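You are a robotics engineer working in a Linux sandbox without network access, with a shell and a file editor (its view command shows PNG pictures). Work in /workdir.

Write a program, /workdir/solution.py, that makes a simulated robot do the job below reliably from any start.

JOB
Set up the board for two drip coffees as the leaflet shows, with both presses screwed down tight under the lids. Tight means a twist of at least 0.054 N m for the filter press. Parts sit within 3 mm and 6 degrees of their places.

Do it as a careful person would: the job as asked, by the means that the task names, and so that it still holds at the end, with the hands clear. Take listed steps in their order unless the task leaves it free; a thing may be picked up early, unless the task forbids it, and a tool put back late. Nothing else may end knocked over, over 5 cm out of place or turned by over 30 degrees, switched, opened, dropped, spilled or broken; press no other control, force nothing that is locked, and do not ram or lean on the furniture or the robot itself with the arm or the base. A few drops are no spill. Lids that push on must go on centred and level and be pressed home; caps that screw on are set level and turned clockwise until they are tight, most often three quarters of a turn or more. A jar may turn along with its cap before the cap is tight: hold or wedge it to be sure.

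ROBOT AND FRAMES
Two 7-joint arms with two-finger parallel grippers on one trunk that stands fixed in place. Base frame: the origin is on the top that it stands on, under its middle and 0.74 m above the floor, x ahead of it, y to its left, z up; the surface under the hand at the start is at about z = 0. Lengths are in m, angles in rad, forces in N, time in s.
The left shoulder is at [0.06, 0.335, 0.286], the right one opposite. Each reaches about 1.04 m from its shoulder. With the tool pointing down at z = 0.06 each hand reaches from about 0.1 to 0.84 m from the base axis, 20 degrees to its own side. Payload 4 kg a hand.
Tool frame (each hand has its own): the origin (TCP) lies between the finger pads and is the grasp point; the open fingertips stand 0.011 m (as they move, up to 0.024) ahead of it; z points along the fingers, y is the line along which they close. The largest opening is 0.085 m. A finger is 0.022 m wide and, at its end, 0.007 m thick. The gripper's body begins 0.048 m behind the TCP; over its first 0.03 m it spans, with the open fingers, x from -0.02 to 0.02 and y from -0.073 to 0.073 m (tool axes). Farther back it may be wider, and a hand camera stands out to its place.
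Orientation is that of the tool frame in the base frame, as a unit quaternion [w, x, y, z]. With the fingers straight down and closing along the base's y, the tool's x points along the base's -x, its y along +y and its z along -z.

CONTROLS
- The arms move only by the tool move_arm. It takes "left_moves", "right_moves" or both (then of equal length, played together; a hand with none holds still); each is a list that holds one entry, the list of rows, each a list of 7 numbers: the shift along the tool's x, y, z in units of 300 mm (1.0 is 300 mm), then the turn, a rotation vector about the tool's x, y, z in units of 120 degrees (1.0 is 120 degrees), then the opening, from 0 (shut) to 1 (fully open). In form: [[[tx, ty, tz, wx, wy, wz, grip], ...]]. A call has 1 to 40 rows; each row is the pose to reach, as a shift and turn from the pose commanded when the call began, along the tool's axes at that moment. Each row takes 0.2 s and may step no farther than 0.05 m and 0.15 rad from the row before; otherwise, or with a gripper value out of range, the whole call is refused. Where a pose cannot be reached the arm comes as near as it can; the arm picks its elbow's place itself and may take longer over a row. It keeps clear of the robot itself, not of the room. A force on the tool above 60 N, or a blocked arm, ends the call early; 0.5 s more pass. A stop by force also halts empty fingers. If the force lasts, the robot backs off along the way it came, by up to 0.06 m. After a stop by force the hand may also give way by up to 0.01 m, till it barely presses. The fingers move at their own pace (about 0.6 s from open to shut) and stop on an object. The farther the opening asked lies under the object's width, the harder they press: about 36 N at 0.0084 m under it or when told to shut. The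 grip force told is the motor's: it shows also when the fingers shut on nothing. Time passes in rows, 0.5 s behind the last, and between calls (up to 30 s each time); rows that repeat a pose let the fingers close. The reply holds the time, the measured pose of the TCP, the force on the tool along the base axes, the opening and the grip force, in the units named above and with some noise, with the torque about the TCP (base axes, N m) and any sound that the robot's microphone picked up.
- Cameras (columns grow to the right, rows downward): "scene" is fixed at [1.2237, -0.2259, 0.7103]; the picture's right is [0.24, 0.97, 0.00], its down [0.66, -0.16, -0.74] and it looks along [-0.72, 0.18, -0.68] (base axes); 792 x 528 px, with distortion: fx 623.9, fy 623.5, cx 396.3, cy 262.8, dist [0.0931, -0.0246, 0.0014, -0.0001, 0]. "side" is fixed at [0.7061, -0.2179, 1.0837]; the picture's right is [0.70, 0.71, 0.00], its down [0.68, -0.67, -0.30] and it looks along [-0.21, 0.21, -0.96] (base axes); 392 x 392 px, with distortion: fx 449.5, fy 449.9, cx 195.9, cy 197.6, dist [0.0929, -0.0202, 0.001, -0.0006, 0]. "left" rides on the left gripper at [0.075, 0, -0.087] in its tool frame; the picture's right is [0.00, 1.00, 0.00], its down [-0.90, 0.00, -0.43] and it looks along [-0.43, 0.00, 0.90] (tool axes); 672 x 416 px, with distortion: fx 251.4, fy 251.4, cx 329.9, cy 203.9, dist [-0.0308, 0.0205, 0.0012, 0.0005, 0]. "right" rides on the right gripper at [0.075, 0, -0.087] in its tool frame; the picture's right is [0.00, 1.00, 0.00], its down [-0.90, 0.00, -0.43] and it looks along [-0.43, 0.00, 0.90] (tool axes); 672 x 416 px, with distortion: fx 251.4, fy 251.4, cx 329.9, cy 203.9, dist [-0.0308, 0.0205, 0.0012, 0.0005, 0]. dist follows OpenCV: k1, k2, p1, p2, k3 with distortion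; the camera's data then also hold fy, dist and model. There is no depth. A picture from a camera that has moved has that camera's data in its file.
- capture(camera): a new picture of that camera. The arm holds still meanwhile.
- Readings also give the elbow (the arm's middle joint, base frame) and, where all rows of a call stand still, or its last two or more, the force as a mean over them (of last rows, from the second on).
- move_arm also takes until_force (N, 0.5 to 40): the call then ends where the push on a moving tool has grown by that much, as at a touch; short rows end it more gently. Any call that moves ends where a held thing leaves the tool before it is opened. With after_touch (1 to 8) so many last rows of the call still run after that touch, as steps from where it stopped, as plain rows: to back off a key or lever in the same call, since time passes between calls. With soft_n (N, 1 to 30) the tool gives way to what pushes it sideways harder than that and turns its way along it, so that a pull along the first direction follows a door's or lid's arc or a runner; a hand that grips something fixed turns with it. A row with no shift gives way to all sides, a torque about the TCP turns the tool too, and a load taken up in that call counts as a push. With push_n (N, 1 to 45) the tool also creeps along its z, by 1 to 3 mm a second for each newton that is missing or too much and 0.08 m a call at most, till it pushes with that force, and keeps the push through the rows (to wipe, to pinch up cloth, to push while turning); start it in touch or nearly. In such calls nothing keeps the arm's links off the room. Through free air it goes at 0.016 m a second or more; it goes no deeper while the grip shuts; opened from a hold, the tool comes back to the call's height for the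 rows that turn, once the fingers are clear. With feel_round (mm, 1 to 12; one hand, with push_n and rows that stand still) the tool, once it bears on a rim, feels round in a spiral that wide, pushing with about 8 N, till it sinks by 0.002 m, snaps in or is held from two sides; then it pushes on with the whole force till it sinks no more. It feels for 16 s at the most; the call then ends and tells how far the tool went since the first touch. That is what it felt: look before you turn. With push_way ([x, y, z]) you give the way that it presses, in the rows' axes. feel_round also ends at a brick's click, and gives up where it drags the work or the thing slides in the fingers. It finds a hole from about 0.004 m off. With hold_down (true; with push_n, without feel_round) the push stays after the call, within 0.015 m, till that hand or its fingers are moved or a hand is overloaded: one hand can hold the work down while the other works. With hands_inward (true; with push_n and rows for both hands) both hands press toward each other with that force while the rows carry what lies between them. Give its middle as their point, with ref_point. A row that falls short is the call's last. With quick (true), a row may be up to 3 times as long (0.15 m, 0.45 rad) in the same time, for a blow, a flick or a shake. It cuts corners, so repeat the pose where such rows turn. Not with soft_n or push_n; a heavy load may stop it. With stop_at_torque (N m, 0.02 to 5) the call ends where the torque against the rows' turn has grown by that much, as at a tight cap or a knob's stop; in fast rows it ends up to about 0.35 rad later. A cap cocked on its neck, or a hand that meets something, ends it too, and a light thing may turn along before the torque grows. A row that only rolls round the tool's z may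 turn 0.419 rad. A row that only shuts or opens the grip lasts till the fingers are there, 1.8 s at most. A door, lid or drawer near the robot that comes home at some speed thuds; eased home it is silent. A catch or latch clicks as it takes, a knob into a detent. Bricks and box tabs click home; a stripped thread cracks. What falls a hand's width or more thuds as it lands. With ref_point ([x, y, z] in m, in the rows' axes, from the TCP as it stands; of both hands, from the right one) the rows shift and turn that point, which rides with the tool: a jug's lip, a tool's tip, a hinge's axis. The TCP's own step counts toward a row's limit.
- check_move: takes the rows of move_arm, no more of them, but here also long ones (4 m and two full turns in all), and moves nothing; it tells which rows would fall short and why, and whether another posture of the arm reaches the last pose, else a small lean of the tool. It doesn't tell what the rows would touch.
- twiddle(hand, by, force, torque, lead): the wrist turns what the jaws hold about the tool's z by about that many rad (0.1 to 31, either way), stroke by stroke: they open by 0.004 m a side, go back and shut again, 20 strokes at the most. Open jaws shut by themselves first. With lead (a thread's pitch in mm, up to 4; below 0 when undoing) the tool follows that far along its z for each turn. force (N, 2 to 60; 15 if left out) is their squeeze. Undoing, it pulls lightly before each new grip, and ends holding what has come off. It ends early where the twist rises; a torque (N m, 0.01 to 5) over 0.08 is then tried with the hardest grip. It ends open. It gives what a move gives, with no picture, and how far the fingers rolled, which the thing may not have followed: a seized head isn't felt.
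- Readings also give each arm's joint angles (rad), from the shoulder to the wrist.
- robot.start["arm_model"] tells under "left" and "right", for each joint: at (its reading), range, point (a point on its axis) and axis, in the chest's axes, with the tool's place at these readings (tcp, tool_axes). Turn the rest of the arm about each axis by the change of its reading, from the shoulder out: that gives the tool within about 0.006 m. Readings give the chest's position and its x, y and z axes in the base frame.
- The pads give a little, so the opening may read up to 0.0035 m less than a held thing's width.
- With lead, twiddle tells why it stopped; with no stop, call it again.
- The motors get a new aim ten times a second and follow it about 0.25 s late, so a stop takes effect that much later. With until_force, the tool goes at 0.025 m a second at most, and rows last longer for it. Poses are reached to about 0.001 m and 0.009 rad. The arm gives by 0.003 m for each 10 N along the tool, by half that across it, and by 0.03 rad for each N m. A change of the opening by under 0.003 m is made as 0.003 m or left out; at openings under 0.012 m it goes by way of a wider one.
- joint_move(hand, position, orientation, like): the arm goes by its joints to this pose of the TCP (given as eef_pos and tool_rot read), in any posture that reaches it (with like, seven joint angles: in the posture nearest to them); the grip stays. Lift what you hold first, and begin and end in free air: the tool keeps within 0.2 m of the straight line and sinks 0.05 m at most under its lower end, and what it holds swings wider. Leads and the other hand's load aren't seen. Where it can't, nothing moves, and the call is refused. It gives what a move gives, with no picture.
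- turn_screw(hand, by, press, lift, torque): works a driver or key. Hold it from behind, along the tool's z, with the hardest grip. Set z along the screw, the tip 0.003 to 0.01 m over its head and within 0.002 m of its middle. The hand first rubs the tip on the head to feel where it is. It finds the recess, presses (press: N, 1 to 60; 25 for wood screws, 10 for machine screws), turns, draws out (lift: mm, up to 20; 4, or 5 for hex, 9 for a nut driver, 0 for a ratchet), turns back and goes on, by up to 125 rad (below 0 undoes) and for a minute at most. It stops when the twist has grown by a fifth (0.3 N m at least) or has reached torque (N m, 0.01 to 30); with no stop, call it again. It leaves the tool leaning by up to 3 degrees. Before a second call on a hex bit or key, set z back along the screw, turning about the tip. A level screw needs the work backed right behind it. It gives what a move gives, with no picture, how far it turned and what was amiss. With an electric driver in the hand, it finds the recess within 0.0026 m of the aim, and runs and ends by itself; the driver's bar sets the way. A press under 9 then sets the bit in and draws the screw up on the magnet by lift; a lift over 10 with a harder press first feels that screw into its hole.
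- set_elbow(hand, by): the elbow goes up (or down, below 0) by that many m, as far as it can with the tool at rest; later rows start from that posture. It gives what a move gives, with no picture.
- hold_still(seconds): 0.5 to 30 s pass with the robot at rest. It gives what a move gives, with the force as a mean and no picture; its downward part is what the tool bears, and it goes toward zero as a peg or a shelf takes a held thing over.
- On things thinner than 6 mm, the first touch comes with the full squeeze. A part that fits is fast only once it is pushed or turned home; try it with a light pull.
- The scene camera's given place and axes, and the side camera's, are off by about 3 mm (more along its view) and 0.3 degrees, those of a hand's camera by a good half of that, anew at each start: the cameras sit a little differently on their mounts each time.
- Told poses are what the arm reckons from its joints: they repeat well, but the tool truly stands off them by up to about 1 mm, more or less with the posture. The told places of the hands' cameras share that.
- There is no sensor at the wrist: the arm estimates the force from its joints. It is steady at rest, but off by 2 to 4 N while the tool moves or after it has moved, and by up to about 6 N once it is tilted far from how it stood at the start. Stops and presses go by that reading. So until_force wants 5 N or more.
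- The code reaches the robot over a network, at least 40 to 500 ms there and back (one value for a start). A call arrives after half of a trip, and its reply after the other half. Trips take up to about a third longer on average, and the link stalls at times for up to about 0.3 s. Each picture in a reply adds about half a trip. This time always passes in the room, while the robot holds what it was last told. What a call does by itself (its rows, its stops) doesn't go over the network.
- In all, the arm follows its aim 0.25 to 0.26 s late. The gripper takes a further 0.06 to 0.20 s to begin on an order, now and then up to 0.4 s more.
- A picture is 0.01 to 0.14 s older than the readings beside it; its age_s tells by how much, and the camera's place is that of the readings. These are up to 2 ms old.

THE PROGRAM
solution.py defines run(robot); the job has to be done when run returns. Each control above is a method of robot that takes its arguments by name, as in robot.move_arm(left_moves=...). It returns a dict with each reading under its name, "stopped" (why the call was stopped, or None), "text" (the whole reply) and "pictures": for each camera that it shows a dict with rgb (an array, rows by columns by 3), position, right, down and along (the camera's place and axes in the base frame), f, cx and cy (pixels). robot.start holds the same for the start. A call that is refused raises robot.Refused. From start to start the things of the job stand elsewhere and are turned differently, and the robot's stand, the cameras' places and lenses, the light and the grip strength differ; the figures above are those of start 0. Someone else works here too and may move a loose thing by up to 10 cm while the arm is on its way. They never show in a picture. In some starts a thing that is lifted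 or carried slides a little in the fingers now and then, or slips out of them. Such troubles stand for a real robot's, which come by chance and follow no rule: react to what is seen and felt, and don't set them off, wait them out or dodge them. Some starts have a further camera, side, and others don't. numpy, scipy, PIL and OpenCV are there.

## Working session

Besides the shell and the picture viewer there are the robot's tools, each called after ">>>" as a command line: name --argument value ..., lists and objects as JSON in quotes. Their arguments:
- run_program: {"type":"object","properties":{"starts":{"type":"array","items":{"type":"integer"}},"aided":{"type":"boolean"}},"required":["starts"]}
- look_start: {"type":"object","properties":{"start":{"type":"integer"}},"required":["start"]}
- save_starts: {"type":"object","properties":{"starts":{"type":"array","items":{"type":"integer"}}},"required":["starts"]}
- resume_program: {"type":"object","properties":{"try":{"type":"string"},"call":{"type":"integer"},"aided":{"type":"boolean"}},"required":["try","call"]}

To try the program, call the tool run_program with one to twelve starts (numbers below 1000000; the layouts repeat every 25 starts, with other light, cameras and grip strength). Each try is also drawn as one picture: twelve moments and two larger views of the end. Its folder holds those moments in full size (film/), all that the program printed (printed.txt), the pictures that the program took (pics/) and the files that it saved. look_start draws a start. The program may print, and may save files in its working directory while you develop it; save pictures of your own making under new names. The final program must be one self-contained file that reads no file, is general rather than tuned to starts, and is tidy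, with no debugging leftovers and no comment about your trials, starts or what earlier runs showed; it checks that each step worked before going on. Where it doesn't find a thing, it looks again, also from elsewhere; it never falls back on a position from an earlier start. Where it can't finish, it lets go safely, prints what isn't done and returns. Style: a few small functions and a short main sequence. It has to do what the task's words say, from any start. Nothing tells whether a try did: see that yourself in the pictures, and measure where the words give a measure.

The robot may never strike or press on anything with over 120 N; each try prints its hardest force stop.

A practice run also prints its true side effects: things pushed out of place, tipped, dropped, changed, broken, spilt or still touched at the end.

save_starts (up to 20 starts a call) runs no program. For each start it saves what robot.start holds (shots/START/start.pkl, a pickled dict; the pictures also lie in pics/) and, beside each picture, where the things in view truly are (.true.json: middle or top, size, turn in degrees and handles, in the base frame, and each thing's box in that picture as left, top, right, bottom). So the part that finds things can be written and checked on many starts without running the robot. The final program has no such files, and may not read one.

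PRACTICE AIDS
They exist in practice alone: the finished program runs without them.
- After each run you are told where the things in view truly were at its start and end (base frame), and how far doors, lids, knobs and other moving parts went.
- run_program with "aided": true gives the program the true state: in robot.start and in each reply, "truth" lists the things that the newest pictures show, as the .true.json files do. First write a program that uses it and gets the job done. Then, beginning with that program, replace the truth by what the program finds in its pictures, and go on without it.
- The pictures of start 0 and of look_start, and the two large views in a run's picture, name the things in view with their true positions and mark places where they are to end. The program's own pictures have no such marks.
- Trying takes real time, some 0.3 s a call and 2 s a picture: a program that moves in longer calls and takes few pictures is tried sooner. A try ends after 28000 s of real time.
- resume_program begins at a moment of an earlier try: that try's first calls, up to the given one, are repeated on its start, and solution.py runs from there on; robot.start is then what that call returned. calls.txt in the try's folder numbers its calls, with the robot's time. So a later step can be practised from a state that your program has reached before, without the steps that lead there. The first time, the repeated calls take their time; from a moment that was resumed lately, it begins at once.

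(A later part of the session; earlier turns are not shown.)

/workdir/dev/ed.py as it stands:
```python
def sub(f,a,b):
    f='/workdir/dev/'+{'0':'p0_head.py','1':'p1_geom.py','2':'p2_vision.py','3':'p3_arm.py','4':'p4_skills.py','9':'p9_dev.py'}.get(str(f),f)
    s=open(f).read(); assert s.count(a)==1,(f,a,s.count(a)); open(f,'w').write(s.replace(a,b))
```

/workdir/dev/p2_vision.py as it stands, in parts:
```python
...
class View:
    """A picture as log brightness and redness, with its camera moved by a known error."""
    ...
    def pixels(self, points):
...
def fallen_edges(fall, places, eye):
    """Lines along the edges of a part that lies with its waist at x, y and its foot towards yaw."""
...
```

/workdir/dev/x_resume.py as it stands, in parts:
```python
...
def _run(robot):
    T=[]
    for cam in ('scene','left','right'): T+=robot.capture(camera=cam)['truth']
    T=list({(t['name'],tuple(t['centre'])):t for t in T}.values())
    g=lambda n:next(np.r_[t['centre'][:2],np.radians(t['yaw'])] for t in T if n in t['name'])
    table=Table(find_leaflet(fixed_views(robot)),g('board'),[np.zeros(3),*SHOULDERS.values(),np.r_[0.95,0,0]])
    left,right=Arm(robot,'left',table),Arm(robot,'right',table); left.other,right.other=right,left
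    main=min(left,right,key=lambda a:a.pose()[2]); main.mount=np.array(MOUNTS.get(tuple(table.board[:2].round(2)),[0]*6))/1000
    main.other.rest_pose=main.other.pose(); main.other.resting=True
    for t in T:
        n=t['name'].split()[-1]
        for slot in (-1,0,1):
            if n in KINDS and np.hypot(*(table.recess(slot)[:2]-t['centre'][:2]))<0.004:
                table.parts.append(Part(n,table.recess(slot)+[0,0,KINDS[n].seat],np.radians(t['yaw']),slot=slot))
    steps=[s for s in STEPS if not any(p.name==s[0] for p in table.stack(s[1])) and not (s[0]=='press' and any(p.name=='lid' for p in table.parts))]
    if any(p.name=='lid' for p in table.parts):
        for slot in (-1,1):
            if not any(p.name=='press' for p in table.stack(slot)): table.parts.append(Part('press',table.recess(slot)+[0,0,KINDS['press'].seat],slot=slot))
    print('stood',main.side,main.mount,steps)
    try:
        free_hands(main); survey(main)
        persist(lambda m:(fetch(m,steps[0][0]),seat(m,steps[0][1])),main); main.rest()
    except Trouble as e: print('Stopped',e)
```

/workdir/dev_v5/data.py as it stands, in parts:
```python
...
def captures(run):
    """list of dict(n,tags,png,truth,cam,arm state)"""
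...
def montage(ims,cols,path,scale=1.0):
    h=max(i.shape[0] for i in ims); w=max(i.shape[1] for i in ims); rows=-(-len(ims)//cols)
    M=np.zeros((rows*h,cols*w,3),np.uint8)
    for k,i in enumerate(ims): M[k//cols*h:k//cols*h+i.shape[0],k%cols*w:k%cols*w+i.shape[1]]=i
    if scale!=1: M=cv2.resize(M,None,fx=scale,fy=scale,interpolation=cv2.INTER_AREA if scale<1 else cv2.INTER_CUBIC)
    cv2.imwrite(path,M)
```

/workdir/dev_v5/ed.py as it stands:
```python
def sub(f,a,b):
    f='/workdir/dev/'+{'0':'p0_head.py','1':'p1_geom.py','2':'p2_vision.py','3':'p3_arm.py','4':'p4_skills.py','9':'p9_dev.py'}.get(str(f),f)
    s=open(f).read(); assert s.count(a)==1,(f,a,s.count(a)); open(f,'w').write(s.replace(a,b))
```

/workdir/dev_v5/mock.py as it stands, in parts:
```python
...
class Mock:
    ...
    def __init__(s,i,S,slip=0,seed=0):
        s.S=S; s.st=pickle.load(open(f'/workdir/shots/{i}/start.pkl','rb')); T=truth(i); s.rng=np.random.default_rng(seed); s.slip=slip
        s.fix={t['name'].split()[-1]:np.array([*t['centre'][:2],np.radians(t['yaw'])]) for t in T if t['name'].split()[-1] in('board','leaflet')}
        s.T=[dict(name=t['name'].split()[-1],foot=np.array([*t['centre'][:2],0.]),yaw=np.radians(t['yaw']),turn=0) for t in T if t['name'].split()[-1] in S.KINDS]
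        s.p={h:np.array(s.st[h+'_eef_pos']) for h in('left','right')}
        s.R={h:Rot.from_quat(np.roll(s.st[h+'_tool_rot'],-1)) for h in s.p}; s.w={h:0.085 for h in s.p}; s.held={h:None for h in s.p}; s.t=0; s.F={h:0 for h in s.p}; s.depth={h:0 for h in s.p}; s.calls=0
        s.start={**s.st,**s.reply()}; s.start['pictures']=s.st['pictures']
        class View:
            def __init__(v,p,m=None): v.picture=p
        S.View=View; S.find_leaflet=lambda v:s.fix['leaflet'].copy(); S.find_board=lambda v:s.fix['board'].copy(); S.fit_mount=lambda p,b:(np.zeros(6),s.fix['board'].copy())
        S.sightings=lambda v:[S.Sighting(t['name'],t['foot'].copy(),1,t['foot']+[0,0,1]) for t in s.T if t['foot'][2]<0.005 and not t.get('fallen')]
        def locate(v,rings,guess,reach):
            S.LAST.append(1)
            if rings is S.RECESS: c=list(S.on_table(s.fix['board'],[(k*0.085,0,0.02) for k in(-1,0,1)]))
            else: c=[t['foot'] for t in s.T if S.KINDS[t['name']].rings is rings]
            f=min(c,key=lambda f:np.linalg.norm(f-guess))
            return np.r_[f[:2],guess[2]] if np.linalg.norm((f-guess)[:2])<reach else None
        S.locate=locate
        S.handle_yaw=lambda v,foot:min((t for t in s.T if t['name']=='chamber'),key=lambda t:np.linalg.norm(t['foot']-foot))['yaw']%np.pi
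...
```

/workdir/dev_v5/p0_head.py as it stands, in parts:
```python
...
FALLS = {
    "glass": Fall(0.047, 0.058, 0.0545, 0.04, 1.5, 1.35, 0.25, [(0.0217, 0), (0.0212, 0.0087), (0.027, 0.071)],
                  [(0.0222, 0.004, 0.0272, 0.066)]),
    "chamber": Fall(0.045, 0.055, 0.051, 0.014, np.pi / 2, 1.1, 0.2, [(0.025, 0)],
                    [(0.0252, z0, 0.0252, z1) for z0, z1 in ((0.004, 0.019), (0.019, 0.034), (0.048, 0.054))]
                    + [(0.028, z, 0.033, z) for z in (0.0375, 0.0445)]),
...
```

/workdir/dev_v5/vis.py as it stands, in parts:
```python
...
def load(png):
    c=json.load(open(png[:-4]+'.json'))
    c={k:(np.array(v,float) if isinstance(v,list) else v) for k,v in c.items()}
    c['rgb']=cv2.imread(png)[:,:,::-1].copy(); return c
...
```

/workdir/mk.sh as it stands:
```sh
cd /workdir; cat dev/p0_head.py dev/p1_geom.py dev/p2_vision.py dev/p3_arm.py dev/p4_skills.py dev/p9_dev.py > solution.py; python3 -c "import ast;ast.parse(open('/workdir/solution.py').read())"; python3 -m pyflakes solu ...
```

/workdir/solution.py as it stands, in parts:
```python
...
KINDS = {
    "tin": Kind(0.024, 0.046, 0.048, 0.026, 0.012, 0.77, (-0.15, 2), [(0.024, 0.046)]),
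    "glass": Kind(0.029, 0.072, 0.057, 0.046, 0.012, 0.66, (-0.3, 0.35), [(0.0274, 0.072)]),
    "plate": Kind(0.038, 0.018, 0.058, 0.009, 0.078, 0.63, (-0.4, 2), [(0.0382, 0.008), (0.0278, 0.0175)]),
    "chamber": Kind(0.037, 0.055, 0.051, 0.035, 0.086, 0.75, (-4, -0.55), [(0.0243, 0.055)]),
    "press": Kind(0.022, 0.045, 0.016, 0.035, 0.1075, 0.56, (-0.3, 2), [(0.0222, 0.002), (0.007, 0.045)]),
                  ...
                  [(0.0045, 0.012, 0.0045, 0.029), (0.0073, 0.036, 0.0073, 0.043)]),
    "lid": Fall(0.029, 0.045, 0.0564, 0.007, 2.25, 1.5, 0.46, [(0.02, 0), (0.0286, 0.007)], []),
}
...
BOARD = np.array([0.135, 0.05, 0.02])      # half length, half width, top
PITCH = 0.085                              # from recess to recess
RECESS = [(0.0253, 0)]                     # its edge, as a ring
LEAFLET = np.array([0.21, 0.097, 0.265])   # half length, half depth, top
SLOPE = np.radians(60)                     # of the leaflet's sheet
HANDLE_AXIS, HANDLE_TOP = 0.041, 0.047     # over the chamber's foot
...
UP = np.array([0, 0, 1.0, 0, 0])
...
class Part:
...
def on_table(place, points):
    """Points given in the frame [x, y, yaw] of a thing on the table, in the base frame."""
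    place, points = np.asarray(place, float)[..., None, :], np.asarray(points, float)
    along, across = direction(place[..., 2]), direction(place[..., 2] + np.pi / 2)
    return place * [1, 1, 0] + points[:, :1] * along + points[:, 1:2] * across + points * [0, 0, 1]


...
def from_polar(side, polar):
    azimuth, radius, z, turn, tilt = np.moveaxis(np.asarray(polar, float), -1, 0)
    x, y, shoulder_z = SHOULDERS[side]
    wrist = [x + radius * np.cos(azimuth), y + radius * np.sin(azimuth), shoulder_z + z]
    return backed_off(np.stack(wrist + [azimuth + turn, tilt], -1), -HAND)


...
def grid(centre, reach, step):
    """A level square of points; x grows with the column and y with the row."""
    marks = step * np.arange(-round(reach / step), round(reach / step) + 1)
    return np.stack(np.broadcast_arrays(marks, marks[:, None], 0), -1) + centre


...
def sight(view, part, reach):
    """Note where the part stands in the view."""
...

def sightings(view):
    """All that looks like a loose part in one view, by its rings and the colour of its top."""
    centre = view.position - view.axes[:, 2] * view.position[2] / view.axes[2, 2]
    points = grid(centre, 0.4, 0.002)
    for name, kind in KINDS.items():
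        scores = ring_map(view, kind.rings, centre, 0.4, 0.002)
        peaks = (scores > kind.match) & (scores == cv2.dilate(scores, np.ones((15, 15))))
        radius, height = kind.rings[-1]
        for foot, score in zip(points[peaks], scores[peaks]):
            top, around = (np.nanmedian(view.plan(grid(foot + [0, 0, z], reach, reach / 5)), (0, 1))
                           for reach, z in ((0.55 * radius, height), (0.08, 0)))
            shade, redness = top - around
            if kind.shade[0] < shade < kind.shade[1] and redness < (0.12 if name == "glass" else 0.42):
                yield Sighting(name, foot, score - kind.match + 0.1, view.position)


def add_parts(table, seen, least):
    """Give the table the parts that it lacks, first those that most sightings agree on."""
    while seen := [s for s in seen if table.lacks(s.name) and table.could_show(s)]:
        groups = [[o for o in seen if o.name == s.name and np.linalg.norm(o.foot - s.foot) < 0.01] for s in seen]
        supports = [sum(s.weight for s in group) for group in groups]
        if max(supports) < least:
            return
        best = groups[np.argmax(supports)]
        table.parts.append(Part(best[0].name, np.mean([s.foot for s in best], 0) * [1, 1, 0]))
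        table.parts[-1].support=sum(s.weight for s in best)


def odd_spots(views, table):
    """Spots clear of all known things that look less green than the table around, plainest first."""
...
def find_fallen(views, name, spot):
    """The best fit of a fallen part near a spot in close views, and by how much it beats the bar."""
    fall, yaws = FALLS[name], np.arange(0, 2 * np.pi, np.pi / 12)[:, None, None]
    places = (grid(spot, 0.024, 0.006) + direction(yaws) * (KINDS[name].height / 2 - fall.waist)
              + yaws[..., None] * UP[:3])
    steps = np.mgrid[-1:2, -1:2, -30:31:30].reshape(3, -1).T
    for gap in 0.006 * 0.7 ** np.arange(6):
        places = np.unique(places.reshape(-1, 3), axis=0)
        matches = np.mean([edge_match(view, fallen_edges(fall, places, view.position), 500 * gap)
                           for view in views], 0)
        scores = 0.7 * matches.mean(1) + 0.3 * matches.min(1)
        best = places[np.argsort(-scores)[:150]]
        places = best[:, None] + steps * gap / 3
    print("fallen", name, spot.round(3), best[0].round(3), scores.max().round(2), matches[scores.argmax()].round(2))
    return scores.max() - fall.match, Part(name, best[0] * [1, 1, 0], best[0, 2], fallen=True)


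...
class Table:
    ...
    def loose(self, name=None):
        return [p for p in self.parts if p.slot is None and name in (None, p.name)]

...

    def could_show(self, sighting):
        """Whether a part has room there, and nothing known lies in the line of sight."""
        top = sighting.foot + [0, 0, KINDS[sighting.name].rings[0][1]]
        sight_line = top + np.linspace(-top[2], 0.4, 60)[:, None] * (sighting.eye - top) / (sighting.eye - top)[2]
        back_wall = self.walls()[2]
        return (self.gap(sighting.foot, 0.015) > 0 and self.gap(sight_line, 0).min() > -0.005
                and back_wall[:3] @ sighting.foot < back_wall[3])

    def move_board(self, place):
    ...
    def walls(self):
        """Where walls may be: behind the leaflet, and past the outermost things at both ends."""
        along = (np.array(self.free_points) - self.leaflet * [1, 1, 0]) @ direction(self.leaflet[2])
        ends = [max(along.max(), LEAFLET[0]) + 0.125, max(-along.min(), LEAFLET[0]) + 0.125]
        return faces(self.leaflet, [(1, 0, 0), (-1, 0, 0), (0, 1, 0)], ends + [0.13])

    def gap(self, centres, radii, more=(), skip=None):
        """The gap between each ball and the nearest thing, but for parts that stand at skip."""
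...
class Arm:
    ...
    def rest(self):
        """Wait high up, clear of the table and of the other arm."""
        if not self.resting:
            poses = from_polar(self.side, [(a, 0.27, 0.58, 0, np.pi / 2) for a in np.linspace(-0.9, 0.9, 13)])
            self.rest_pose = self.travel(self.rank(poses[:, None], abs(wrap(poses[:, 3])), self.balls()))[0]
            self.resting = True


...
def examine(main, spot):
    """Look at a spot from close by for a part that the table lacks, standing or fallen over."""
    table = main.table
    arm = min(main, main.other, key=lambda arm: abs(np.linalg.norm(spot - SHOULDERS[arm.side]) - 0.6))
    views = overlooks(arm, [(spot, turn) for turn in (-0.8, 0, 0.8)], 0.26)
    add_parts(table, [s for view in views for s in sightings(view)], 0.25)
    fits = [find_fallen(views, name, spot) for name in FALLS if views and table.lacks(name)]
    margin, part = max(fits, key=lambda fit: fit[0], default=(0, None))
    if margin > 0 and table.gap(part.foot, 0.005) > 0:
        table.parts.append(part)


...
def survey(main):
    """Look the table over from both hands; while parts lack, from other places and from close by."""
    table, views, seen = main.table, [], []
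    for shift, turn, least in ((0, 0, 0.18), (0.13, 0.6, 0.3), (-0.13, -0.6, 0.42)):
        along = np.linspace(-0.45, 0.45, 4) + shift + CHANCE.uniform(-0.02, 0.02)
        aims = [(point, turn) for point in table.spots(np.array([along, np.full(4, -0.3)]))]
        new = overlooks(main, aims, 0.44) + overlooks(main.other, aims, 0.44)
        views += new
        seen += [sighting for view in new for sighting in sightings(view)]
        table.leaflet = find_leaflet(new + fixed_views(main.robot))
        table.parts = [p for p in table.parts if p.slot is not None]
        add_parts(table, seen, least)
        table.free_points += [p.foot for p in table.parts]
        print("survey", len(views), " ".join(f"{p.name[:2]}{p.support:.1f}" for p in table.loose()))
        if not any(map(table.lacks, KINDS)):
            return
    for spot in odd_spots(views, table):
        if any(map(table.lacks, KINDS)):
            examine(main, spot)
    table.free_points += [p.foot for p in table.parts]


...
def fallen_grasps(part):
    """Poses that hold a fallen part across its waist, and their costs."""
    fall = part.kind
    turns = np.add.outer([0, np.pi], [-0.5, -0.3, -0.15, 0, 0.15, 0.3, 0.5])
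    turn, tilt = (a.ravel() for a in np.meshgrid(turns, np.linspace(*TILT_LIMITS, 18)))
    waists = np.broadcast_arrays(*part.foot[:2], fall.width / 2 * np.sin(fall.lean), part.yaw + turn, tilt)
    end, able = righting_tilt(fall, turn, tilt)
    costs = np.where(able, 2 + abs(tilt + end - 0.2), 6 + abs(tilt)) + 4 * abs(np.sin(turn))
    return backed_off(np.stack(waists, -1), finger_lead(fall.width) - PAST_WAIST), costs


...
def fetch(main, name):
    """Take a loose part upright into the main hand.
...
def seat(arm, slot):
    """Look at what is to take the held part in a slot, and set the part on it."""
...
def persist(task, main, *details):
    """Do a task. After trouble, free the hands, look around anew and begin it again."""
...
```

```bash
cd /workdir; grep -vE "^fallen (press|lid) .* 0\.(0|1|2)[0-9]* \[|REFUSED" runs/033_start74/full.txt | cut -c1-200 | sed -n 14,70p; python3 - <<'E'
import pickle,numpy as np
np.set_printoptions(precision=2,suppress=True,linewidth=200)
L=pickle.load(open('runs/033_start74/log.pkl','rb'))
for e in L:
    r=e['reply']
    if (486<=e['n']<=506 or 636<=e['n']<=643) and 'left_eef_pos' in r and e['name']!='capture':
        h=e['side'][0] if e['side'] else e['kw']['hand']
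        print(e['n'],e['name'][:5],h,[t.split(':')[0] for t in e['tags'][:5]],np.array(r[h+'_eef_pos']),np.array(r[h+'_joint angles']),np.array(e['kw'].get('like',[])),r['stopped'] and 'STOP')
E
```

```text
survey 11 li0.3
survey 19 li0.6
fallen press [ 0.37  -0.246  0.   ] [ 0.386 -0.242  0.457] 0.67 [0.6  0.88 0.78 0.61 0.6 ]
fallen lid [ 0.37  -0.246  0.   ] [ 0.36  -0.243  2.339] 0.36 [0.4  0.34]
Trouble: the left arm finds no way
survey 8 li0.9 li0.6
survey 16 li1.7 li1.2
survey 24 li2.4 li1.7
363 1505.0 ['go:631', 'follow:705', 'travel:738'] ['left hand out of reach, approached as far as the arm can: row 2 (row 2: the arm would meet the other arm; short by 0.044 m and 0.0 rad)']
fallen press [ 0.389 -0.24   0.   ] [ 0.385 -0.24   0.486] 0.73 [0.65 0.9  0.86 0.77 0.64]
Trouble: the left arm finds no way
survey 8 li1.0 li0.6
survey 16 li1.9 li1.1
survey 24 li2.8 li1.8
471 1697.0 ['go:631', 'follow:705', 'travel:738'] ['left hand out of reach, approached as far as the arm can: row 1 (row 1: the arm would meet the other arm; short by 0.011 m and 0.0 rad)']
fallen press [ 0.377 -0.239  0.   ] [ 0.385 -0.24   0.457] 0.76 [0.64 0.89 0.87 0.86 0.81]
missed press [ 0.385 -0.24   0.   ] True
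498 1742.0 ['go:631', 'follow:705', 'travel:738'] ['left hand out of reach, approached as far as the arm can: row 1 (row 1: the arm would meet the other arm; short by 0.018 m and 0.0 rad)']
Trouble: a press is not where it was
504 1755.5 ['free_hands:1269', 'persist:1277', '_run:1372'] ['stopped in row 2 (left hand): the force on the tool passed its limit at 64 N (the readings are from after the stop) (hand on the other arm
survey 8 li0.9 li0.5
survey 16 li1.7 li1.1
survey 24 li2.3 li1.7
603 1936.7 ['go:631', 'follow:705', 'travel:738'] ['left hand out of reach, approached as far as the arm can: row 1 (row 1: the arm would meet the other arm; short by 0.024 m and 0.0 rad)']
fallen press [ 0.394 -0.233  0.   ] [ 0.383 -0.25   5.849] 0.45 [0.19 0.37 0.58 0.88 0.82]
fallen press [ 0.421 -0.091  0.   ] [ 0.372 -0.094  2.961] 0.39 [0.29 0.9  0.22 0.92 0.14]
631 1990.8 ['go:631', 'follow:705', 'travel:738'] ['left hand out of reach, approached as far as the arm can: row 3 (row 3: the arm would meet the other arm; short by 0.01 m and 0.0 rad)']
636 1999.8 ['go:631', 'follow:705', 'travel:738'] ['left hand out of reach, approached as far as the arm can: row 2 (row 2: the arm would meet the other arm; short by 0.044 m and 0.0 rad)']
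fallen press [ 0.337 -0.233  0.   ] [ 0.37  -0.24   5.855] 0.71 [0.67 0.91 0.91 0.6  0.66]
642 2014.7 ['follow:708', 'travel:738', 'rest:755'] ['the left upper arm leant on something, up to 29 N', 'stopped (left hand): the arm was blocked (upper arm on something outside); the commanded pose
Trouble: the left arm was stopped on its way
survey 8 li0.8 li0.6
survey 16 li1.6 li1.1
survey 24 li2.2 li1.6
752 2190.8 ['go:631', 'follow:705', 'travel:738'] ['left hand out of reach, approached as far as the arm can: row 2 (row 2: the arm would meet the other arm; short by 0.044 m and 0.0 rad)']
753 2191.7 ['go:631', 'follow:705', 'travel:738'] ['left hand out of reach, approached as far as the arm can: row 1 (row 1: the arm would meet the other arm; short by 0.03 m and 0.0 rad)']
fallen press [ 0.373 -0.245  0.   ] [ 0.37  -0.24   5.891] 0.78 [0.72 0.85 0.78 0.8  0.85]
755 2209.2 ['follow:708', 'travel:738', 'rest:755'] ['the left upper arm leant on something, up to 54 N', 'stopped (left hand): the arm was blocked (upper arm on something outside); the commanded pose
Trouble: the left arm was stopped on its way
756 2210.1 ['free_hands:1268', 'persist:1277', '_run:1372'] ['the left upper arm leant on something, up to 9 N']
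757 2210.9 ['free_hands:1269', 'persist:1277', '_run:1372'] ['the left upper arm leant on something, up to 9 N']
758 2211.7 ['free_hands:1268', 'persist:1277', '_run:1372'] ['the left upper arm leant on something, up to 9 N']
759 2212.5 ['free_hands:1269', 'persist:1277', '_run:1372'] ['the left upper arm leant on something, up to 9 N']
survey 8 li0.9 li0.6
survey 16 li1.7 li1.1
survey 24 li2.8 li1.7
861 2384.7 ['go:631', 'follow:705', 'travel:738'] ['left hand out of reach, approached as far as the arm can: row 1 (row 1: the arm would meet the other arm; short by 0.021 m and 0.0 rad)']
fallen press [ 0.378 -0.239  0.   ] [ 0.369 -0.24   5.89 ] 0.67 [0.67 0.81 0.7  0.64 0.61]
swept press right [[ 0.428 -0.266  0.034 -1.455 -0.361]
 [ 0.313 -0.23   0.034 -1.455 -0.361]] [ 0.313 -0.23   0.034 -1.455 -0.361]
fallen press [ 0.284 -0.213  0.   ] [ 0.299 -0.222  5.884] 0.77 [0.71 0.85 0.88 0.78 0.75]
901 2465.2 ['follow:708', 'travel:738', 'set_aside:1001'] ['stopped (left hand): the arm was blocked; the commanded pose is now the measured one']
Trouble: the left arm was stopped on its way
lowered press None [ 1.  -0.3  2.1] True
survey 8 li0.9 pr0.9 li0.6
seat [-1.9 -1.6  0. ]
lowered press 1 [ 0.2  0.2 -0.5] True
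486 move_ right ['grip', 'pick', 'fetch', '<lambda>', 'persist'] [ 0.38 -0.24  0.04] [-0.09  0.57 -0.25  2.38 -0.58  0.07 -1.72] [] None
487 move_ right ['grip', 'pick', 'fetch', '<lambda>', 'persist'] [ 0.38 -0.24  0.04] [-0.09  0.57 -0.25  2.38 -0.58  0.07 -1.72] [] None
488 move_ right ['move', 'go', 'pick', 'fetch', '<lambda>'] [ 0.37 -0.26  0.12] [ 0.05  0.26  0.01  2.33 -0.44  0.44 -1.84] [] None
489 joint left ['swing', 'follow', 'travel', 'overlook', 'overlooks'] [ 0.59 -0.14  0.5 ] [ 0.67  0.4  -0.02  1.08 -0.13  0.81  0.57] [ 0.69  0.4   0.    1.07 -0.14  0.81  0.57] None
490 joint left ['swing', 'follow', 'travel', 'overlook', 'overlooks'] [ 0.4  -0.21  0.18] [ 0.81  0.75 -0.02  1.28 -0.48  0.97  1.37] [ 0.82  0.75  0.    1.28 -0.49  0.98  1.38] None
491 move_ left ['move', 'go', 'follow', 'travel', 'overlook'] [ 0.4  -0.21  0.15] [ 0.81  0.78 -0.01  1.32 -0.51  0.91  1.42] [] None
494 move_ left ['move', 'go', 'follow', 'travel', 'overlook'] [ 0.4  -0.21  0.18] [ 0.82  0.74 -0.01  1.28 -0.49  0.98  1.38] [] None
495 move_ left ['move', 'go', 'hop', 'travel', 'overlook'] [ 0.4  -0.23  0.16] [ 0.99  0.75  0.15  1.3  -0.44  0.88  0.98] [] None
498 move_ left ['move', 'go', 'follow', 'travel', 'overlook'] [ 0.39 -0.23  0.18] [ 1.01  0.74  0.17  1.24 -0.41  0.96  0.93] [] None
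499 joint left ['swing', 'follow', 'travel', 'overlook', 'overlooks'] [ 0.33 -0.23  0.23] [ 1.4   0.66  0.02  1.33  0.64  1.05 -1.51] [ 1.39  0.65  0.    1.32  0.66  1.05 -1.54] None
500 move_ left ['move', 'go', 'follow', 'travel', 'overlook'] [ 0.33 -0.24  0.15] [ 1.44  0.75  0.08  1.46  0.72  0.82 -1.7 ] [] None
503 move_ right ['grip', 'free_hands', 'persist', '_run', 'run'] [ 0.38 -0.26  0.12] [ 0.03  0.28 -0.01  2.35 -0.47  0.4  -1.79] [] None
504 move_ right ['move', 'free_hands', 'persist', '_run', 'run'] [ 0.38 -0.27  0.15] [ 0.07  0.16  0.05  2.34 -0.4   0.47 -1.84] [] STOP
505 move_ left ['grip', 'free_hands', 'persist', '_run', 'run'] [ 0.33 -0.24  0.19] [ 1.44  0.69  0.08  1.46  0.71  0.83 -1.68] [] None
506 move_ left ['move', 'free_hands', 'persist', '_run', 'run'] [ 0.32 -0.24  0.23] [ 1.43  0.63  0.05  1.41  0.67  0.93 -1.59] [] None
636 move_ left ['move', 'go', 'follow', 'travel', 'overlook'] [ 0.34 -0.23  0.18] [ 0.49  0.97 -1.16  1.31  0.84  1.1   0.12] [] None
637 joint left ['swing', 'follow', 'travel', 'overlook', 'overlooks'] [ 0.31 -0.22  0.18] [ 1.29  0.6  -0.02  1.55  0.5   0.72 -1.13] [ 1.3   0.6   0.    1.56  0.49  0.72 -1.12] None
638 move_ left ['move', 'go', 'follow', 'travel', 'overlook'] [ 0.31 -0.22  0.15] [ 1.31  0.65  0.01  1.59  0.53  0.64 -1.17] [] None
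641 move_ left ['move', 'go', 'follow', 'travel', 'rest'] [ 0.31 -0.22  0.18] [ 1.29  0.6  -0.01  1.55  0.5   0.72 -1.13] [] None
642 joint left ['swing', 'follow', 'travel', 'rest', 'travel'] [ 0.36 -0.    0.53] [ 0.41 -0.34 -0.34  1.87 -0.09  0.57 -0.28] [ 0.75 -0.    0.    1.04  0.    0.53 -0.  ] STOP
643 move_ right ['grip', 'free_hands', 'persist', '_run', 'run'] [0.7  0.01 0.33] [ 0.63  0.83  0.05  0.61  0.27  1.36 -0.75] [] None
```

```bash
cd /workdir; python3 dev/lg.py 033_start74 478 488 | cut -c1-200; cd dev; python3 - <<'E'
from t_g1 import *
C=[c for c in captures('033_start74') if 'examine' in c['tags'] and 465<c['n']<503]
ims=[]
for c in C:
    t=[t for t in c['truth'] if 'press' in t['name'] and t['tilt']>30]
    if not t: continue
    v=S.View(load(c['png'])); px=v.pixels(np.array(t[0]['centre'])).round().astype(int); print(c['n'],t[0]['centre'],t[0]['yaw'],t[0]['tilt'])
    im=cv2.resize(v.picture['rgb'][max(px[1]-70,0):px[1]+70,px[0]-70:px[0]+70,::-1],None,fx=3,fy=3,interpolation=cv2.INTER_CUBIC)
    for l in v.pixels(S.fallen_edges(S.FALLS['press'],np.array([[0.385,-0.24,0.457]]),v.position))[0]:
        for q in l: cv2.circle(im,tuple(((q-px+70+0.5)*3).astype(int).tolist()),1,(0,0,255),-1)
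    ims.append(im)
montage(ims[:6],3,'/workdir/v/m.png')
E
```

```text
479     joint_move swing follow travel approach pick  press:[0.368, -0.251, 0.015],131.0,108
480     joint_move swing follow travel approach pick  press:[0.368, -0.251, 0.015],131.0,108
481 1720.1 follow travel approach pick r [ 0.3708 -0.2603  0.1225] h-125.2 t-13.1 r0.1 F [-2.9, -0.4, -0.8] w 0.0663 0.0 q -0.035  
483 1721.0 grip approach pick fetch <lambda>  r [ 0.3706 -0.2601  0.1228] h-125.2 t-13.1 r0.1 F [-2.7, -0.4, -0.9] w 0.0663 0.0 q -0.033  
484 1722.6 pick fetch <lambda> persist r [ 0.3735 -0.2568  0.1085] h-125.2 t-13.1 r0.1 F [-2.6, -0.1, -0.2] w 0.0663 0.1 q -0.056  
485 1726.2 pick fetch <lambda> persist _run r [ 0.3832 -0.2426  0.0348] h-125.2 t-13.1 r0.1 F [-1.8, -0.6, -0.6] w 0.0663 0.1 q -0.251 {'until_force': 10} 
486 1727.6 grip pick fetch <lambda> persist _ r [ 0.3837 -0.2422  0.0353] h-125.2 t-13.1 r0.1 F [-1.6, 0.4, 0.9] w 0.0023 19.1 q -0.248  
487 1729.6 grip pick fetch <lambda> persist _ r [ 0.3831 -0.2425  0.0352] h-125.1 t-13.0 r0.1 F [-2.4, -0.1, -0.8] w 0.0663 0.1 q -0.248  
488 1731.5 pick fetch <lambda> persist r [ 0.372  -0.259   0.1217] h-125.1 t-13.0 r0.1 F [-1.0, -1.8, 0.9] w 0.0663 0.2 q 0.01  
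467 [0.368, -0.251, 0.015] 131.0 108
470 [0.368, -0.251, 0.015] 131.0 108
474 [0.368, -0.251, 0.015] 131.0 108
493 [0.353, -0.232, 0.015] 78.0 108
497 [0.353, -0.232, 0.015] 78.0 108
502 [0.353, -0.232, 0.015] 78.0 108
```

View /workdir/v/m.png

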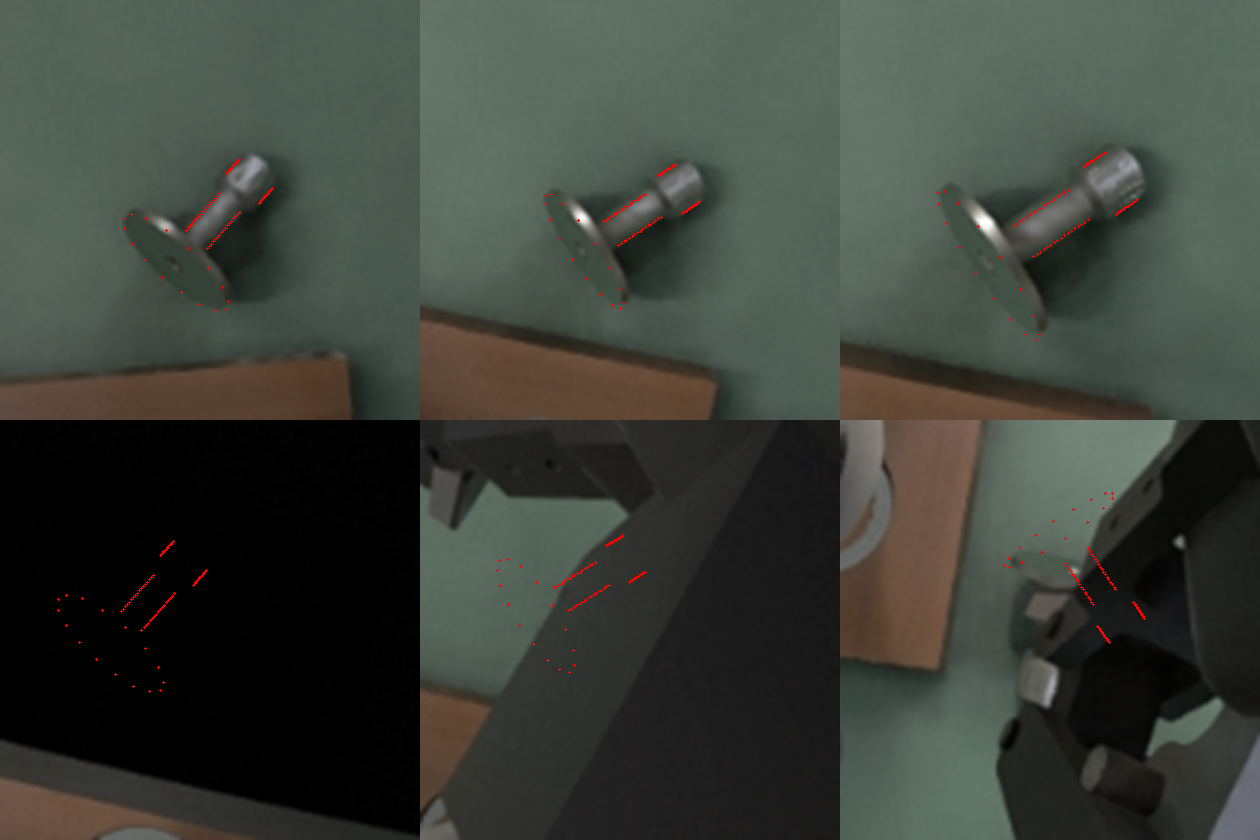

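```bash
cd /workdir/dev; python3 - <<'E'
from ed import sub
sub(4,"[-0.5, -0.3, -0.15, 0, 0.15, 0.3, 0.5]","np.linspace(-0.3, 0.3, 5)")
s=open('x_resume.py').read()
s=s.replace("    T=[]\n","    T=[]; robot.start={**robot.start,'pictures':{'scene':None}}\n")
s=s.replace("main.other.resting=True\n","main.other.resting=True; main.rest_pose=from_polar(main.side,[0,0.27,0.58,0,np.pi/2])\n")
open('x_resume.py','w').write(s)
E
cd ..; sh mk.sh; cat dev/x_resume.py >> solution.py
```

```text
(no output)
```

>>> resume_program --try "031_start74" --call 645 --aided true

```text
start 74: the program ran to its end; ended at 4123 s after 2065 calls; force stops 0; side effects: none; picture: runs/034_start74/film.png
truly, at the start (base frame, m): coffee serving board middle [0.491, -0.186, 0.01], turned 162.0 degrees; coffee glass middle [0.471, 0.035, 0.036], turned 171.0 degrees; drip plate middle [0.262, -0.111, 0.009], turned 169.0 degrees; filter chamber middle [0.325, 0.058, 0.028], turned 65.0 degrees; filter lid middle [0.082, 0.101, 0.017], turned -83.0 degrees; coffee glass middle [0.885, 0.124, 0.036], turned 59.0 degrees; drip plate middle [0.745, -0.028, 0.009], turned 20.0 degrees; filter chamber middle [0.566, 0.005, 0.028], turned -70.0 degrees; filter lid middle [0.705, -0.129, 0.017], turned -171.0 degrees; condensed milk tin middle [0.355, -0.037, 0.023], turned 160.0 degrees; filter press middle [0.118, -0.033, 0.023], turned 142.0 degrees; filter press middle [0.565, 0.132, 0.023], turned 26.0 degrees; drip coffee leaflet middle [0.451, 0.306, 0.133], turned -1.0 degrees
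truly, at the end (base frame, m): coffee serving board middle [0.491, -0.186, 0.01], turned 162.0 degrees; coffee glass middle [0.572, -0.211, 0.048], turned 152.0 degrees; drip plate middle [0.571, -0.211, 0.087], turned 131.0 degrees; filter chamber middle [0.409, -0.16, 0.114], turned -15.0 degrees; filter lid middle [0.082, 0.101, 0.017], turned -83.0 degrees; coffee glass middle [0.409, -0.16, 0.048], turned 17.0 degrees; drip plate middle [0.409, -0.16, 0.087], turned 17.0 degrees; filter chamber middle [0.572, -0.211, 0.114], turned 162.0 degrees; filter lid middle [0.705, -0.129, 0.017], turned -171.0 degrees; condensed milk tin middle [0.491, -0.186, 0.035], turned 166.0 degrees; filter press middle [0.355, -0.186, 0.043], turned 35.0 degrees; filter press middle [0.572, -0.211, 0.127], turned -4.0 degrees; drip coffee leaflet middle [0.451, 0.306, 0.133], turned -1.0 degrees
stood right [ 0.0017 -0.0004  0.0016 -0.003  -0.0001  0.0062] [('press', 1), ('lid', -1), ('lid', 1)]
5 870.5 ['free_hands:1268', '_run:1371', 'run:1343'] ['heard: thud']
Trouble: there is no press within reach
Trouble: there is no press within reach
Trouble: there is no press within reach
Trouble: there is no press within reach
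Trouble: there is no press within reach
Trouble: there is no press within reach
Trouble: there is no press within reach
Trouble: there is no press within reach
Stopped there was too much trouble
sim 4122.7 real 3103 cpu 383 2065
```

>>> resume_program --try "029_start47" --call 1051 --aided true

```text
start 47: the program ran to its end; ended at 1814 s after 297 calls; force stops 0; side effects: none; picture: runs/035_start47/film.png
truly, at the start (base frame, m): coffee serving board middle [0.488, -0.175, 0.01], turned -140.0 degrees; coffee glass middle [0.404, 0.063, 0.036], turned 119.0 degrees; drip plate middle [0.17, -0.139, 0.009], turned -152.0 degrees; filter chamber middle [0.294, 0.104, 0.028], turned -93.0 degrees; filter lid middle [0.3, -0.003, 0.017], turned -117.0 degrees; coffee glass middle [0.708, -0.026, 0.036], turned 114.0 degrees; drip plate middle [0.728, -0.208, 0.009], turned 101.0 degrees; filter chamber middle [0.628, 0.107, 0.028], turned 148.0 degrees; filter lid middle [0.945, -0.202, 0.017], turned 165.0 degrees; condensed milk tin middle [0.531, 0.033, 0.023], turned 55.0 degrees; filter press middle [0.523, 0.112, 0.023], turned -148.0 degrees; filter press middle [0.859, 0.0, 0.023], turned 103.0 degrees; drip coffee leaflet middle [0.604, 0.296, 0.133], turned -8.0 degrees
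truly, at the end (base frame, m): coffee serving board middle [0.488, -0.175, 0.01], turned -140.0 degrees; coffee glass middle [0.553, -0.12, 0.048], turned 92.0 degrees; drip plate middle [0.422, -0.231, 0.087], turned -175.0 degrees; filter chamber middle [0.554, -0.12, 0.114], turned -136.0 degrees; filter lid middle [0.099, -0.269, 0.015], turned 88.0 degrees; coffee glass middle [0.424, -0.231, 0.048], turned 95.0 degrees; drip plate middle [0.553, -0.12, 0.087], turned 104.0 degrees; filter chamber middle [0.423, -0.23, 0.114], turned 41.0 degrees; filter lid middle [0.553, -0.12, 0.152], turned 180.0 degrees; condensed milk tin middle [0.489, -0.175, 0.035], turned 17.0 degrees; filter press middle [0.423, -0.23, 0.127], turned 49.0 degrees; filter press middle [0.554, -0.12, 0.127], turned 105.0 degrees
stood right [-0.0003 -0.0001  0.0017 -0.005   0.0007  0.0044] [('lid', -1), ('lid', 1)]
sim 1813.5 real 474 cpu 53 297
```

```bash
cd /workdir/dev; python3 - <<'E'
from ed import sub
sub(0,'''RECESS = [(0.0253, 0)]                     # its edge, as a ring
''','''RECESS = [(0.0253, 0)]                     # its edge, as a ring
MARGINS = [(x, y, BOARD[2]) for x in (-0.125, -0.045, 0.045, 0.125) for y in (-0.04, 0.04)]
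''')
sub(2,'''def sightings(view):
    """All that looks like a loose part in one view, by its rings and the colour of its top."""
    centre = view.position - view.axes[:, 2] * view.position[2] / view.axes[2, 2]
''','''def sightings(view, level=0.0):
    """All that looks like a part standing at this level, by its rings and the colour of its top."""
    centre = view.position - view.axes[:, 2] * (view.position[2] - level) / view.axes[2, 2]
''')
sub(2,"np.mean([s.foot for s in best], 0) * [1, 1, 0]))","np.mean([s.foot for s in best], 0)))")
sub(2,'''    fall, yaws = FALLS[name], np.arange(0, 2 * np.pi, np.pi / 12)[:, None, None]
    places = (grid(spot, 0.024, 0.006)''','''    fall, yaws, level = FALLS[name], np.arange(0, 2 * np.pi, np.pi / 12)[:, None, None], spot * UP[:3]
    places = (grid(spot - level, 0.024, 0.006)''')
sub(2,"fallen_edges(fall, places, view.position), 500 * gap)","fallen_edges(fall, places, view.position - level) + level, 500 * gap)")
sub(2,"Part(name, best[0] * [1, 1, 0], best[0, 2], fallen=True)","Part(name, best[0] * [1, 1, 0] + level, best[0, 2], fallen=True)")
sub(3,'''    def could_show(self, sighting):
        """Whether a part has room there, and nothing known lies in the line of sight."""
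        top = sighting.foot + [0, 0, KINDS[sighting.name].rings[0][1]]
        sight_line = top + np.linspace(-top[2], 0.4, 60)[:, None] * (sighting.eye - top) / (sighting.eye - top)[2]
        back_wall = self.walls()[2]
        return (self.gap(sighting.foot, 0.015) > 0 and self.gap(sight_line, 0).min() > -0.005
                and back_wall[:3] @ sighting.foot < back_wall[3])
''','''    def could_bear(self, foot, radius):
        """Whether a thing has room to rest there, on the table or on the board."""
        back_wall = self.walls()[2]
        return (self.gap(foot + [0, 0, radius + 0.001], radius) > 0 and back_wall[:3] @ foot < back_wall[3]
                and (foot[2] < 0.001 or self.gap(foot, 0.002) < 0))

    def could_show(self, sighting):
        """Whether a part could stand there, and nothing known lies in the line of sight."""
        height = KINDS[sighting.name].rings[0][1]
        top = sighting.foot + [0, 0, height]
        sight_line = top + np.outer(np.linspace(-height, 0.4, 60), sighting.eye - top) / (sighting.eye - top)[2]
        return self.could_bear(sighting.foot, 0.015) and self.gap(sight_line, 0).min() > -0.005
''')
sub(4,"for s in sightings(view)], 0.25)","for s in sightings(view, spot[2])], 0.25)")
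sub(4,"if margin > 0 and table.gap(part.foot, 0.005) > 0:","if margin > 0 and table.could_bear(part.foot, 0.005):")
sub(4,"    for spot in odd_spots(views, table):\n","    for spot in [*odd_spots(views, table), *on_table(table.board, MARGINS)]:\n")
sub(4,"np.broadcast_arrays(*part.foot[:2], fall.width / 2 * np.sin(fall.lean), part.yaw + turn, tilt)","np.broadcast_arrays(*part.foot + [0, 0, fall.width / 2 * np.sin(fall.lean)], part.yaw + turn, tilt)")
s=open('mock.py').read().replace("S.sightings=lambda v:","S.sightings=lambda v,level=0:"); open('mock.py','w').write(s)
s=open('x_resume.py').read()
s=s.replace("persist(lambda m:(fetch(m,steps[0][0]),seat(m,steps[0][1])),main); main.rest()","""
        if any(p.fallen for p in table.loose()): table.parts=[p for p in table.parts if p.slot is not None or p.fallen or p.name!=steps[0][0]]+[Part(steps[0][0],np.r_[0,0,-1.0],slot=5)]*(steps[0][0]=='lid')
        persist(lambda m:(fetch(m,steps[0][0]),seat(m,steps[0][1])),main); main.rest()""".lstrip())
open('x_resume.py','w').write(s)
E
cd ..; sh mk.sh; FALL="glass lid press chamber" python3 dev/mock.py 1 2 15 | cut -c1-160; cat dev/x_resume.py >> solution.py; head -12 runs/034_start74/calls.txt; wc -l runs/034_start74/calls.txt; grep -E "fallen|survey" runs/035_start47/full.txt | head -8
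```

```text
1 sim 1358 calls 1196 20s gl:l10 gl:r-25 ch:r30 ch:r-25 pr:r4 pr:r44 li:l33 li:r-36 {'rroll3.8'} slips 0 done 11 [1440, 1440]
     RELEASE glass 9 [0.46  0.067 0.043]
     RELEASE chamber 27 [0.28  0.04  0.024]
     RELEASE press 108 [0.221 0.131 0.021]
     RELEASE press 31 [0.28  0.04  0.012]
     RELEASE lid 129 [0.52  0.066 0.022]
     RELEASE lid 43 [0.161 0.132 0.019]
2 sim 1331 calls 1178 19s gl:l-30 pl:l20 ch:r38 ch:l27 pr:l4 pr:l44 li:l16 li:r-36 {'lroll3.8'} slips 0 done 11 [1440, 1440]
     RELEASE glass 9 [0.579 0.206 0.043]
     RELEASE chamber 27 [0.237 0.019 0.024]
     RELEASE press 108 [0.609 0.209 0.021]
     RELEASE press 31 [0.204 0.045 0.012]
     RELEASE lid 129 [ 0.279 -0.097  0.022]
     RELEASE lid 43 [0.261 0.082 0.019]
15 sim 1494 calls 1283 21s ti:l-0 gl:l0 gl:r-30 pl:l-0 ch:l-0 ch:l-19 pr:l-0 pr:r-25 li:l0 li:l-2 li:r-36 {'rroll2.5', 'rroll3.8'} slips 0 done 11 [1440, 1440]
     RELEASE glass 9 [0.181 0.09  0.043]
     RELEASE chamber 27 [ 0.226 -0.079  0.024]
     RELEASE press 31 [0.138 0.132 0.012]
     RELEASE lid 129 [ 0.226 -0.037  0.022]
     RELEASE lid 43 [0.138 0.132 0.019]
1 11.6 s joint_move
2 13.9 s joint_move
3 16.3 s joint_move
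4 16.4 s check_move
5 24.0 s joint_move
6 27.5 s joint_move
7 27.6 s check_move
8 30.6 s joint_move
9 30.7 s check_move
10 30.8 s capture
11 31.0 s capture
12 31.1 s capture
2710 runs/034_start74/calls.txt
survey 8 li0.7
survey 16 li1.1
survey 24 li1.5
fallen lid [ 0.105 -0.258  0.   ] [ 0.094 -0.277  4.242] 0.44 [0.52 0.4 ]
fallen lid [ 0.971 -0.251  0.   ] [ 0.948 -0.214  2.32 ] 0.27 [0.38 0.2 ]
fallen lid [ 0.595 -0.052  0.   ] [ 0.594 -0.068  3.748] 0.26 [0.33 0.22]
fallen lid [ 0.584 -0.188  0.   ] [ 0.564 -0.196  2.358] 0.28 [0.28 0.28]
fallen lid [ 0.976 -0.154  0.   ] [ 0.945 -0.192  4.099] 0.32 [0.36 0.3 ]
```

```bash
cd /workdir; python3 - <<'E'
import glob,re,pickle,numpy as np
for name in ('lid','press','glass'):
    T=[];F=[]
    for d in sorted(glob.glob('runs/0*_start*')):
        if d<'runs/029': continue
        try: txt=open(d+'/full.txt').read()
        except: continue
        L=pickle.load(open(d+'/log.pkl','rb'))
        lying=np.array(list({tuple(t['centre'][:2]) for e in L for t in e['reply'].get('truth',[]) if name in t['name'] and 30<t['tilt']})).reshape(-1,2)
        for m in re.finditer(r'fallen %s \[(.*?)\] \[(.*?)\] (\S+)'%name,txt):
            p=np.array(m.group(2).split(),float); sc=float(m.group(3))
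            (T if len(lying) and np.hypot(*(lying-p[:2]).T).min()<0.025 else F).append((sc,d[5:],p[:2].tolist()))
    print(name,'true',[t[0] for t in sorted(T)],'\n  false',sorted(F,reverse=True)[:6],len(F))
E
```

```text
lid true [0.1, 0.11, 0.11, 0.12, 0.16, 0.44, 0.44, 0.46, 0.47, 0.47, 0.47, 0.48, 0.48, 0.49] 
  false [(0.36, '033_start74', [0.36, -0.243]), (0.32, '035_start47', [0.945, -0.192]), (0.28, '035_start47', [0.564, -0.196]), (0.28, '035_start47', [0.513, -0.069]), (0.27, '035_start47', [0.948, -0.214]), (0.27, '033_start74', [0.459, -0.214])] 54
press true [0.42, 0.45, 0.67, 0.67, 0.67, 0.71, 0.73, 0.76, 0.77, 0.78, 0.78] 
  false [(0.46, '034_start74', [0.453, 0.201]), (0.46, '034_start74', [0.35, -0.174]), (0.46, '034_start74', [0.247, 0.205]), (0.42, '034_start74', [0.287, 0.224]), (0.42, '034_start74', [0.287, 0.224]), (0.41, '034_start74', [0.605, -0.278])] 135
glass true [0.39, 0.41, 0.41] 
  false [] 0
```

```bash
cd /workdir/dev; python3 - <<'E'
from ed import sub
sub(0,"2.25, 1.5, 0.46,","2.25, 1.5, 0.4,")
s=open('x_resume.py').read()
s=s.replace("        persist(lambda m:(fetch","        _p=persist\n        globals()['persist']=lambda task,m: task(m)\n        persist(lambda m:(fetch") if False else s
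s=s.replace("persist(lambda m:(fetch(m,steps[0][0]),seat(m,steps[0][1])),main); main.rest()","fetch(main,steps[0][0]); seat(main,steps[0][1]); main.rest()")
open('x_resume.py','w').write(s)
E
cd ..; sh mk.sh; cat dev/x_resume.py >> solution.py; sed -n 645,654p runs/034_start74/calls.txt; tail -8 solution.py
```

```text
645 867.4 s joint_move
646 867.5 s capture
647 867.7 s capture
648 867.9 s capture
649 868.0 s capture
650 870.5 s move_arm
651 871.3 s move_arm
652 873.7 s joint_move
653 876.2 s joint_move
654 876.3 s check_move
        for slot in (-1,1):
            if not any(p.name=='press' for p in table.stack(slot)): table.parts.append(Part('press',table.recess(slot)+[0,0,KINDS['press'].seat],slot=slot))
    print('stood',main.side,main.mount,steps)
    try:
        free_hands(main); survey(main)
        if any(p.fallen for p in table.loose()): table.parts=[p for p in table.parts if p.slot is not None or p.fallen or p.name!=steps[0][0]]+[Part(steps[0][0],np.r_[0,0,-1.0],slot=5)]*(steps[0][0]=='lid')
        fetch(main,steps[0][0]); seat(main,steps[0][1]); main.rest()
    except Trouble as e: print('Stopped',e)
```

>>> resume_program --try "035_start47" --call 1056 --aided true

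```text
start 47: the program ran to its end; ended at 1666 s after 182 calls; force stops 0; side effects: none; picture: runs/036_start47/film.png
truly, at the start (base frame, m): coffee serving board middle [0.488, -0.175, 0.01], turned -140.0 degrees; coffee glass middle [0.404, 0.063, 0.036], turned 119.0 degrees; drip plate middle [0.17, -0.139, 0.009], turned -152.0 degrees; filter chamber middle [0.294, 0.104, 0.028], turned -93.0 degrees; filter lid middle [0.3, -0.003, 0.017], turned -117.0 degrees; coffee glass middle [0.708, -0.026, 0.036], turned 114.0 degrees; drip plate middle [0.728, -0.208, 0.009], turned 101.0 degrees; filter chamber middle [0.628, 0.107, 0.028], turned 148.0 degrees; filter lid middle [0.945, -0.202, 0.017], turned 165.0 degrees; condensed milk tin middle [0.531, 0.033, 0.023], turned 55.0 degrees; filter press middle [0.523, 0.112, 0.023], turned -148.0 degrees; filter press middle [0.859, 0.0, 0.023], turned 103.0 degrees; drip coffee leaflet middle [0.604, 0.296, 0.133], turned -8.0 degrees
truly, at the end (base frame, m): coffee serving board middle [0.488, -0.175, 0.01], turned -140.0 degrees; coffee glass middle [0.553, -0.12, 0.048], turned 92.0 degrees; drip plate middle [0.422, -0.231, 0.087], turned -175.0 degrees; filter chamber middle [0.554, -0.119, 0.114], turned -138.0 degrees; filter lid middle [0.554, -0.119, 0.152], turned -176.0 degrees; coffee glass middle [0.424, -0.231, 0.048], turned 95.0 degrees; drip plate middle [0.554, -0.12, 0.087], turned 104.0 degrees; filter chamber middle [0.423, -0.23, 0.114], turned 41.0 degrees; filter lid middle [0.945, -0.202, 0.017], turned 165.0 degrees; condensed milk tin middle [0.489, -0.175, 0.035], turned 16.0 degrees; filter press middle [0.423, -0.23, 0.127], turned 49.0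 degrees; filter press middle [0.554, -0.119, 0.127], turned 103.0 degrees
stood right [-0.0003 -0.0001  0.0017 -0.005   0.0007  0.0044] [('lid', -1), ('lid', 1)]
stood lid True left [ 0.38  0.01  0.12 -1.29  0.87]
sim 1665.9 real 285 cpu 36 182
```

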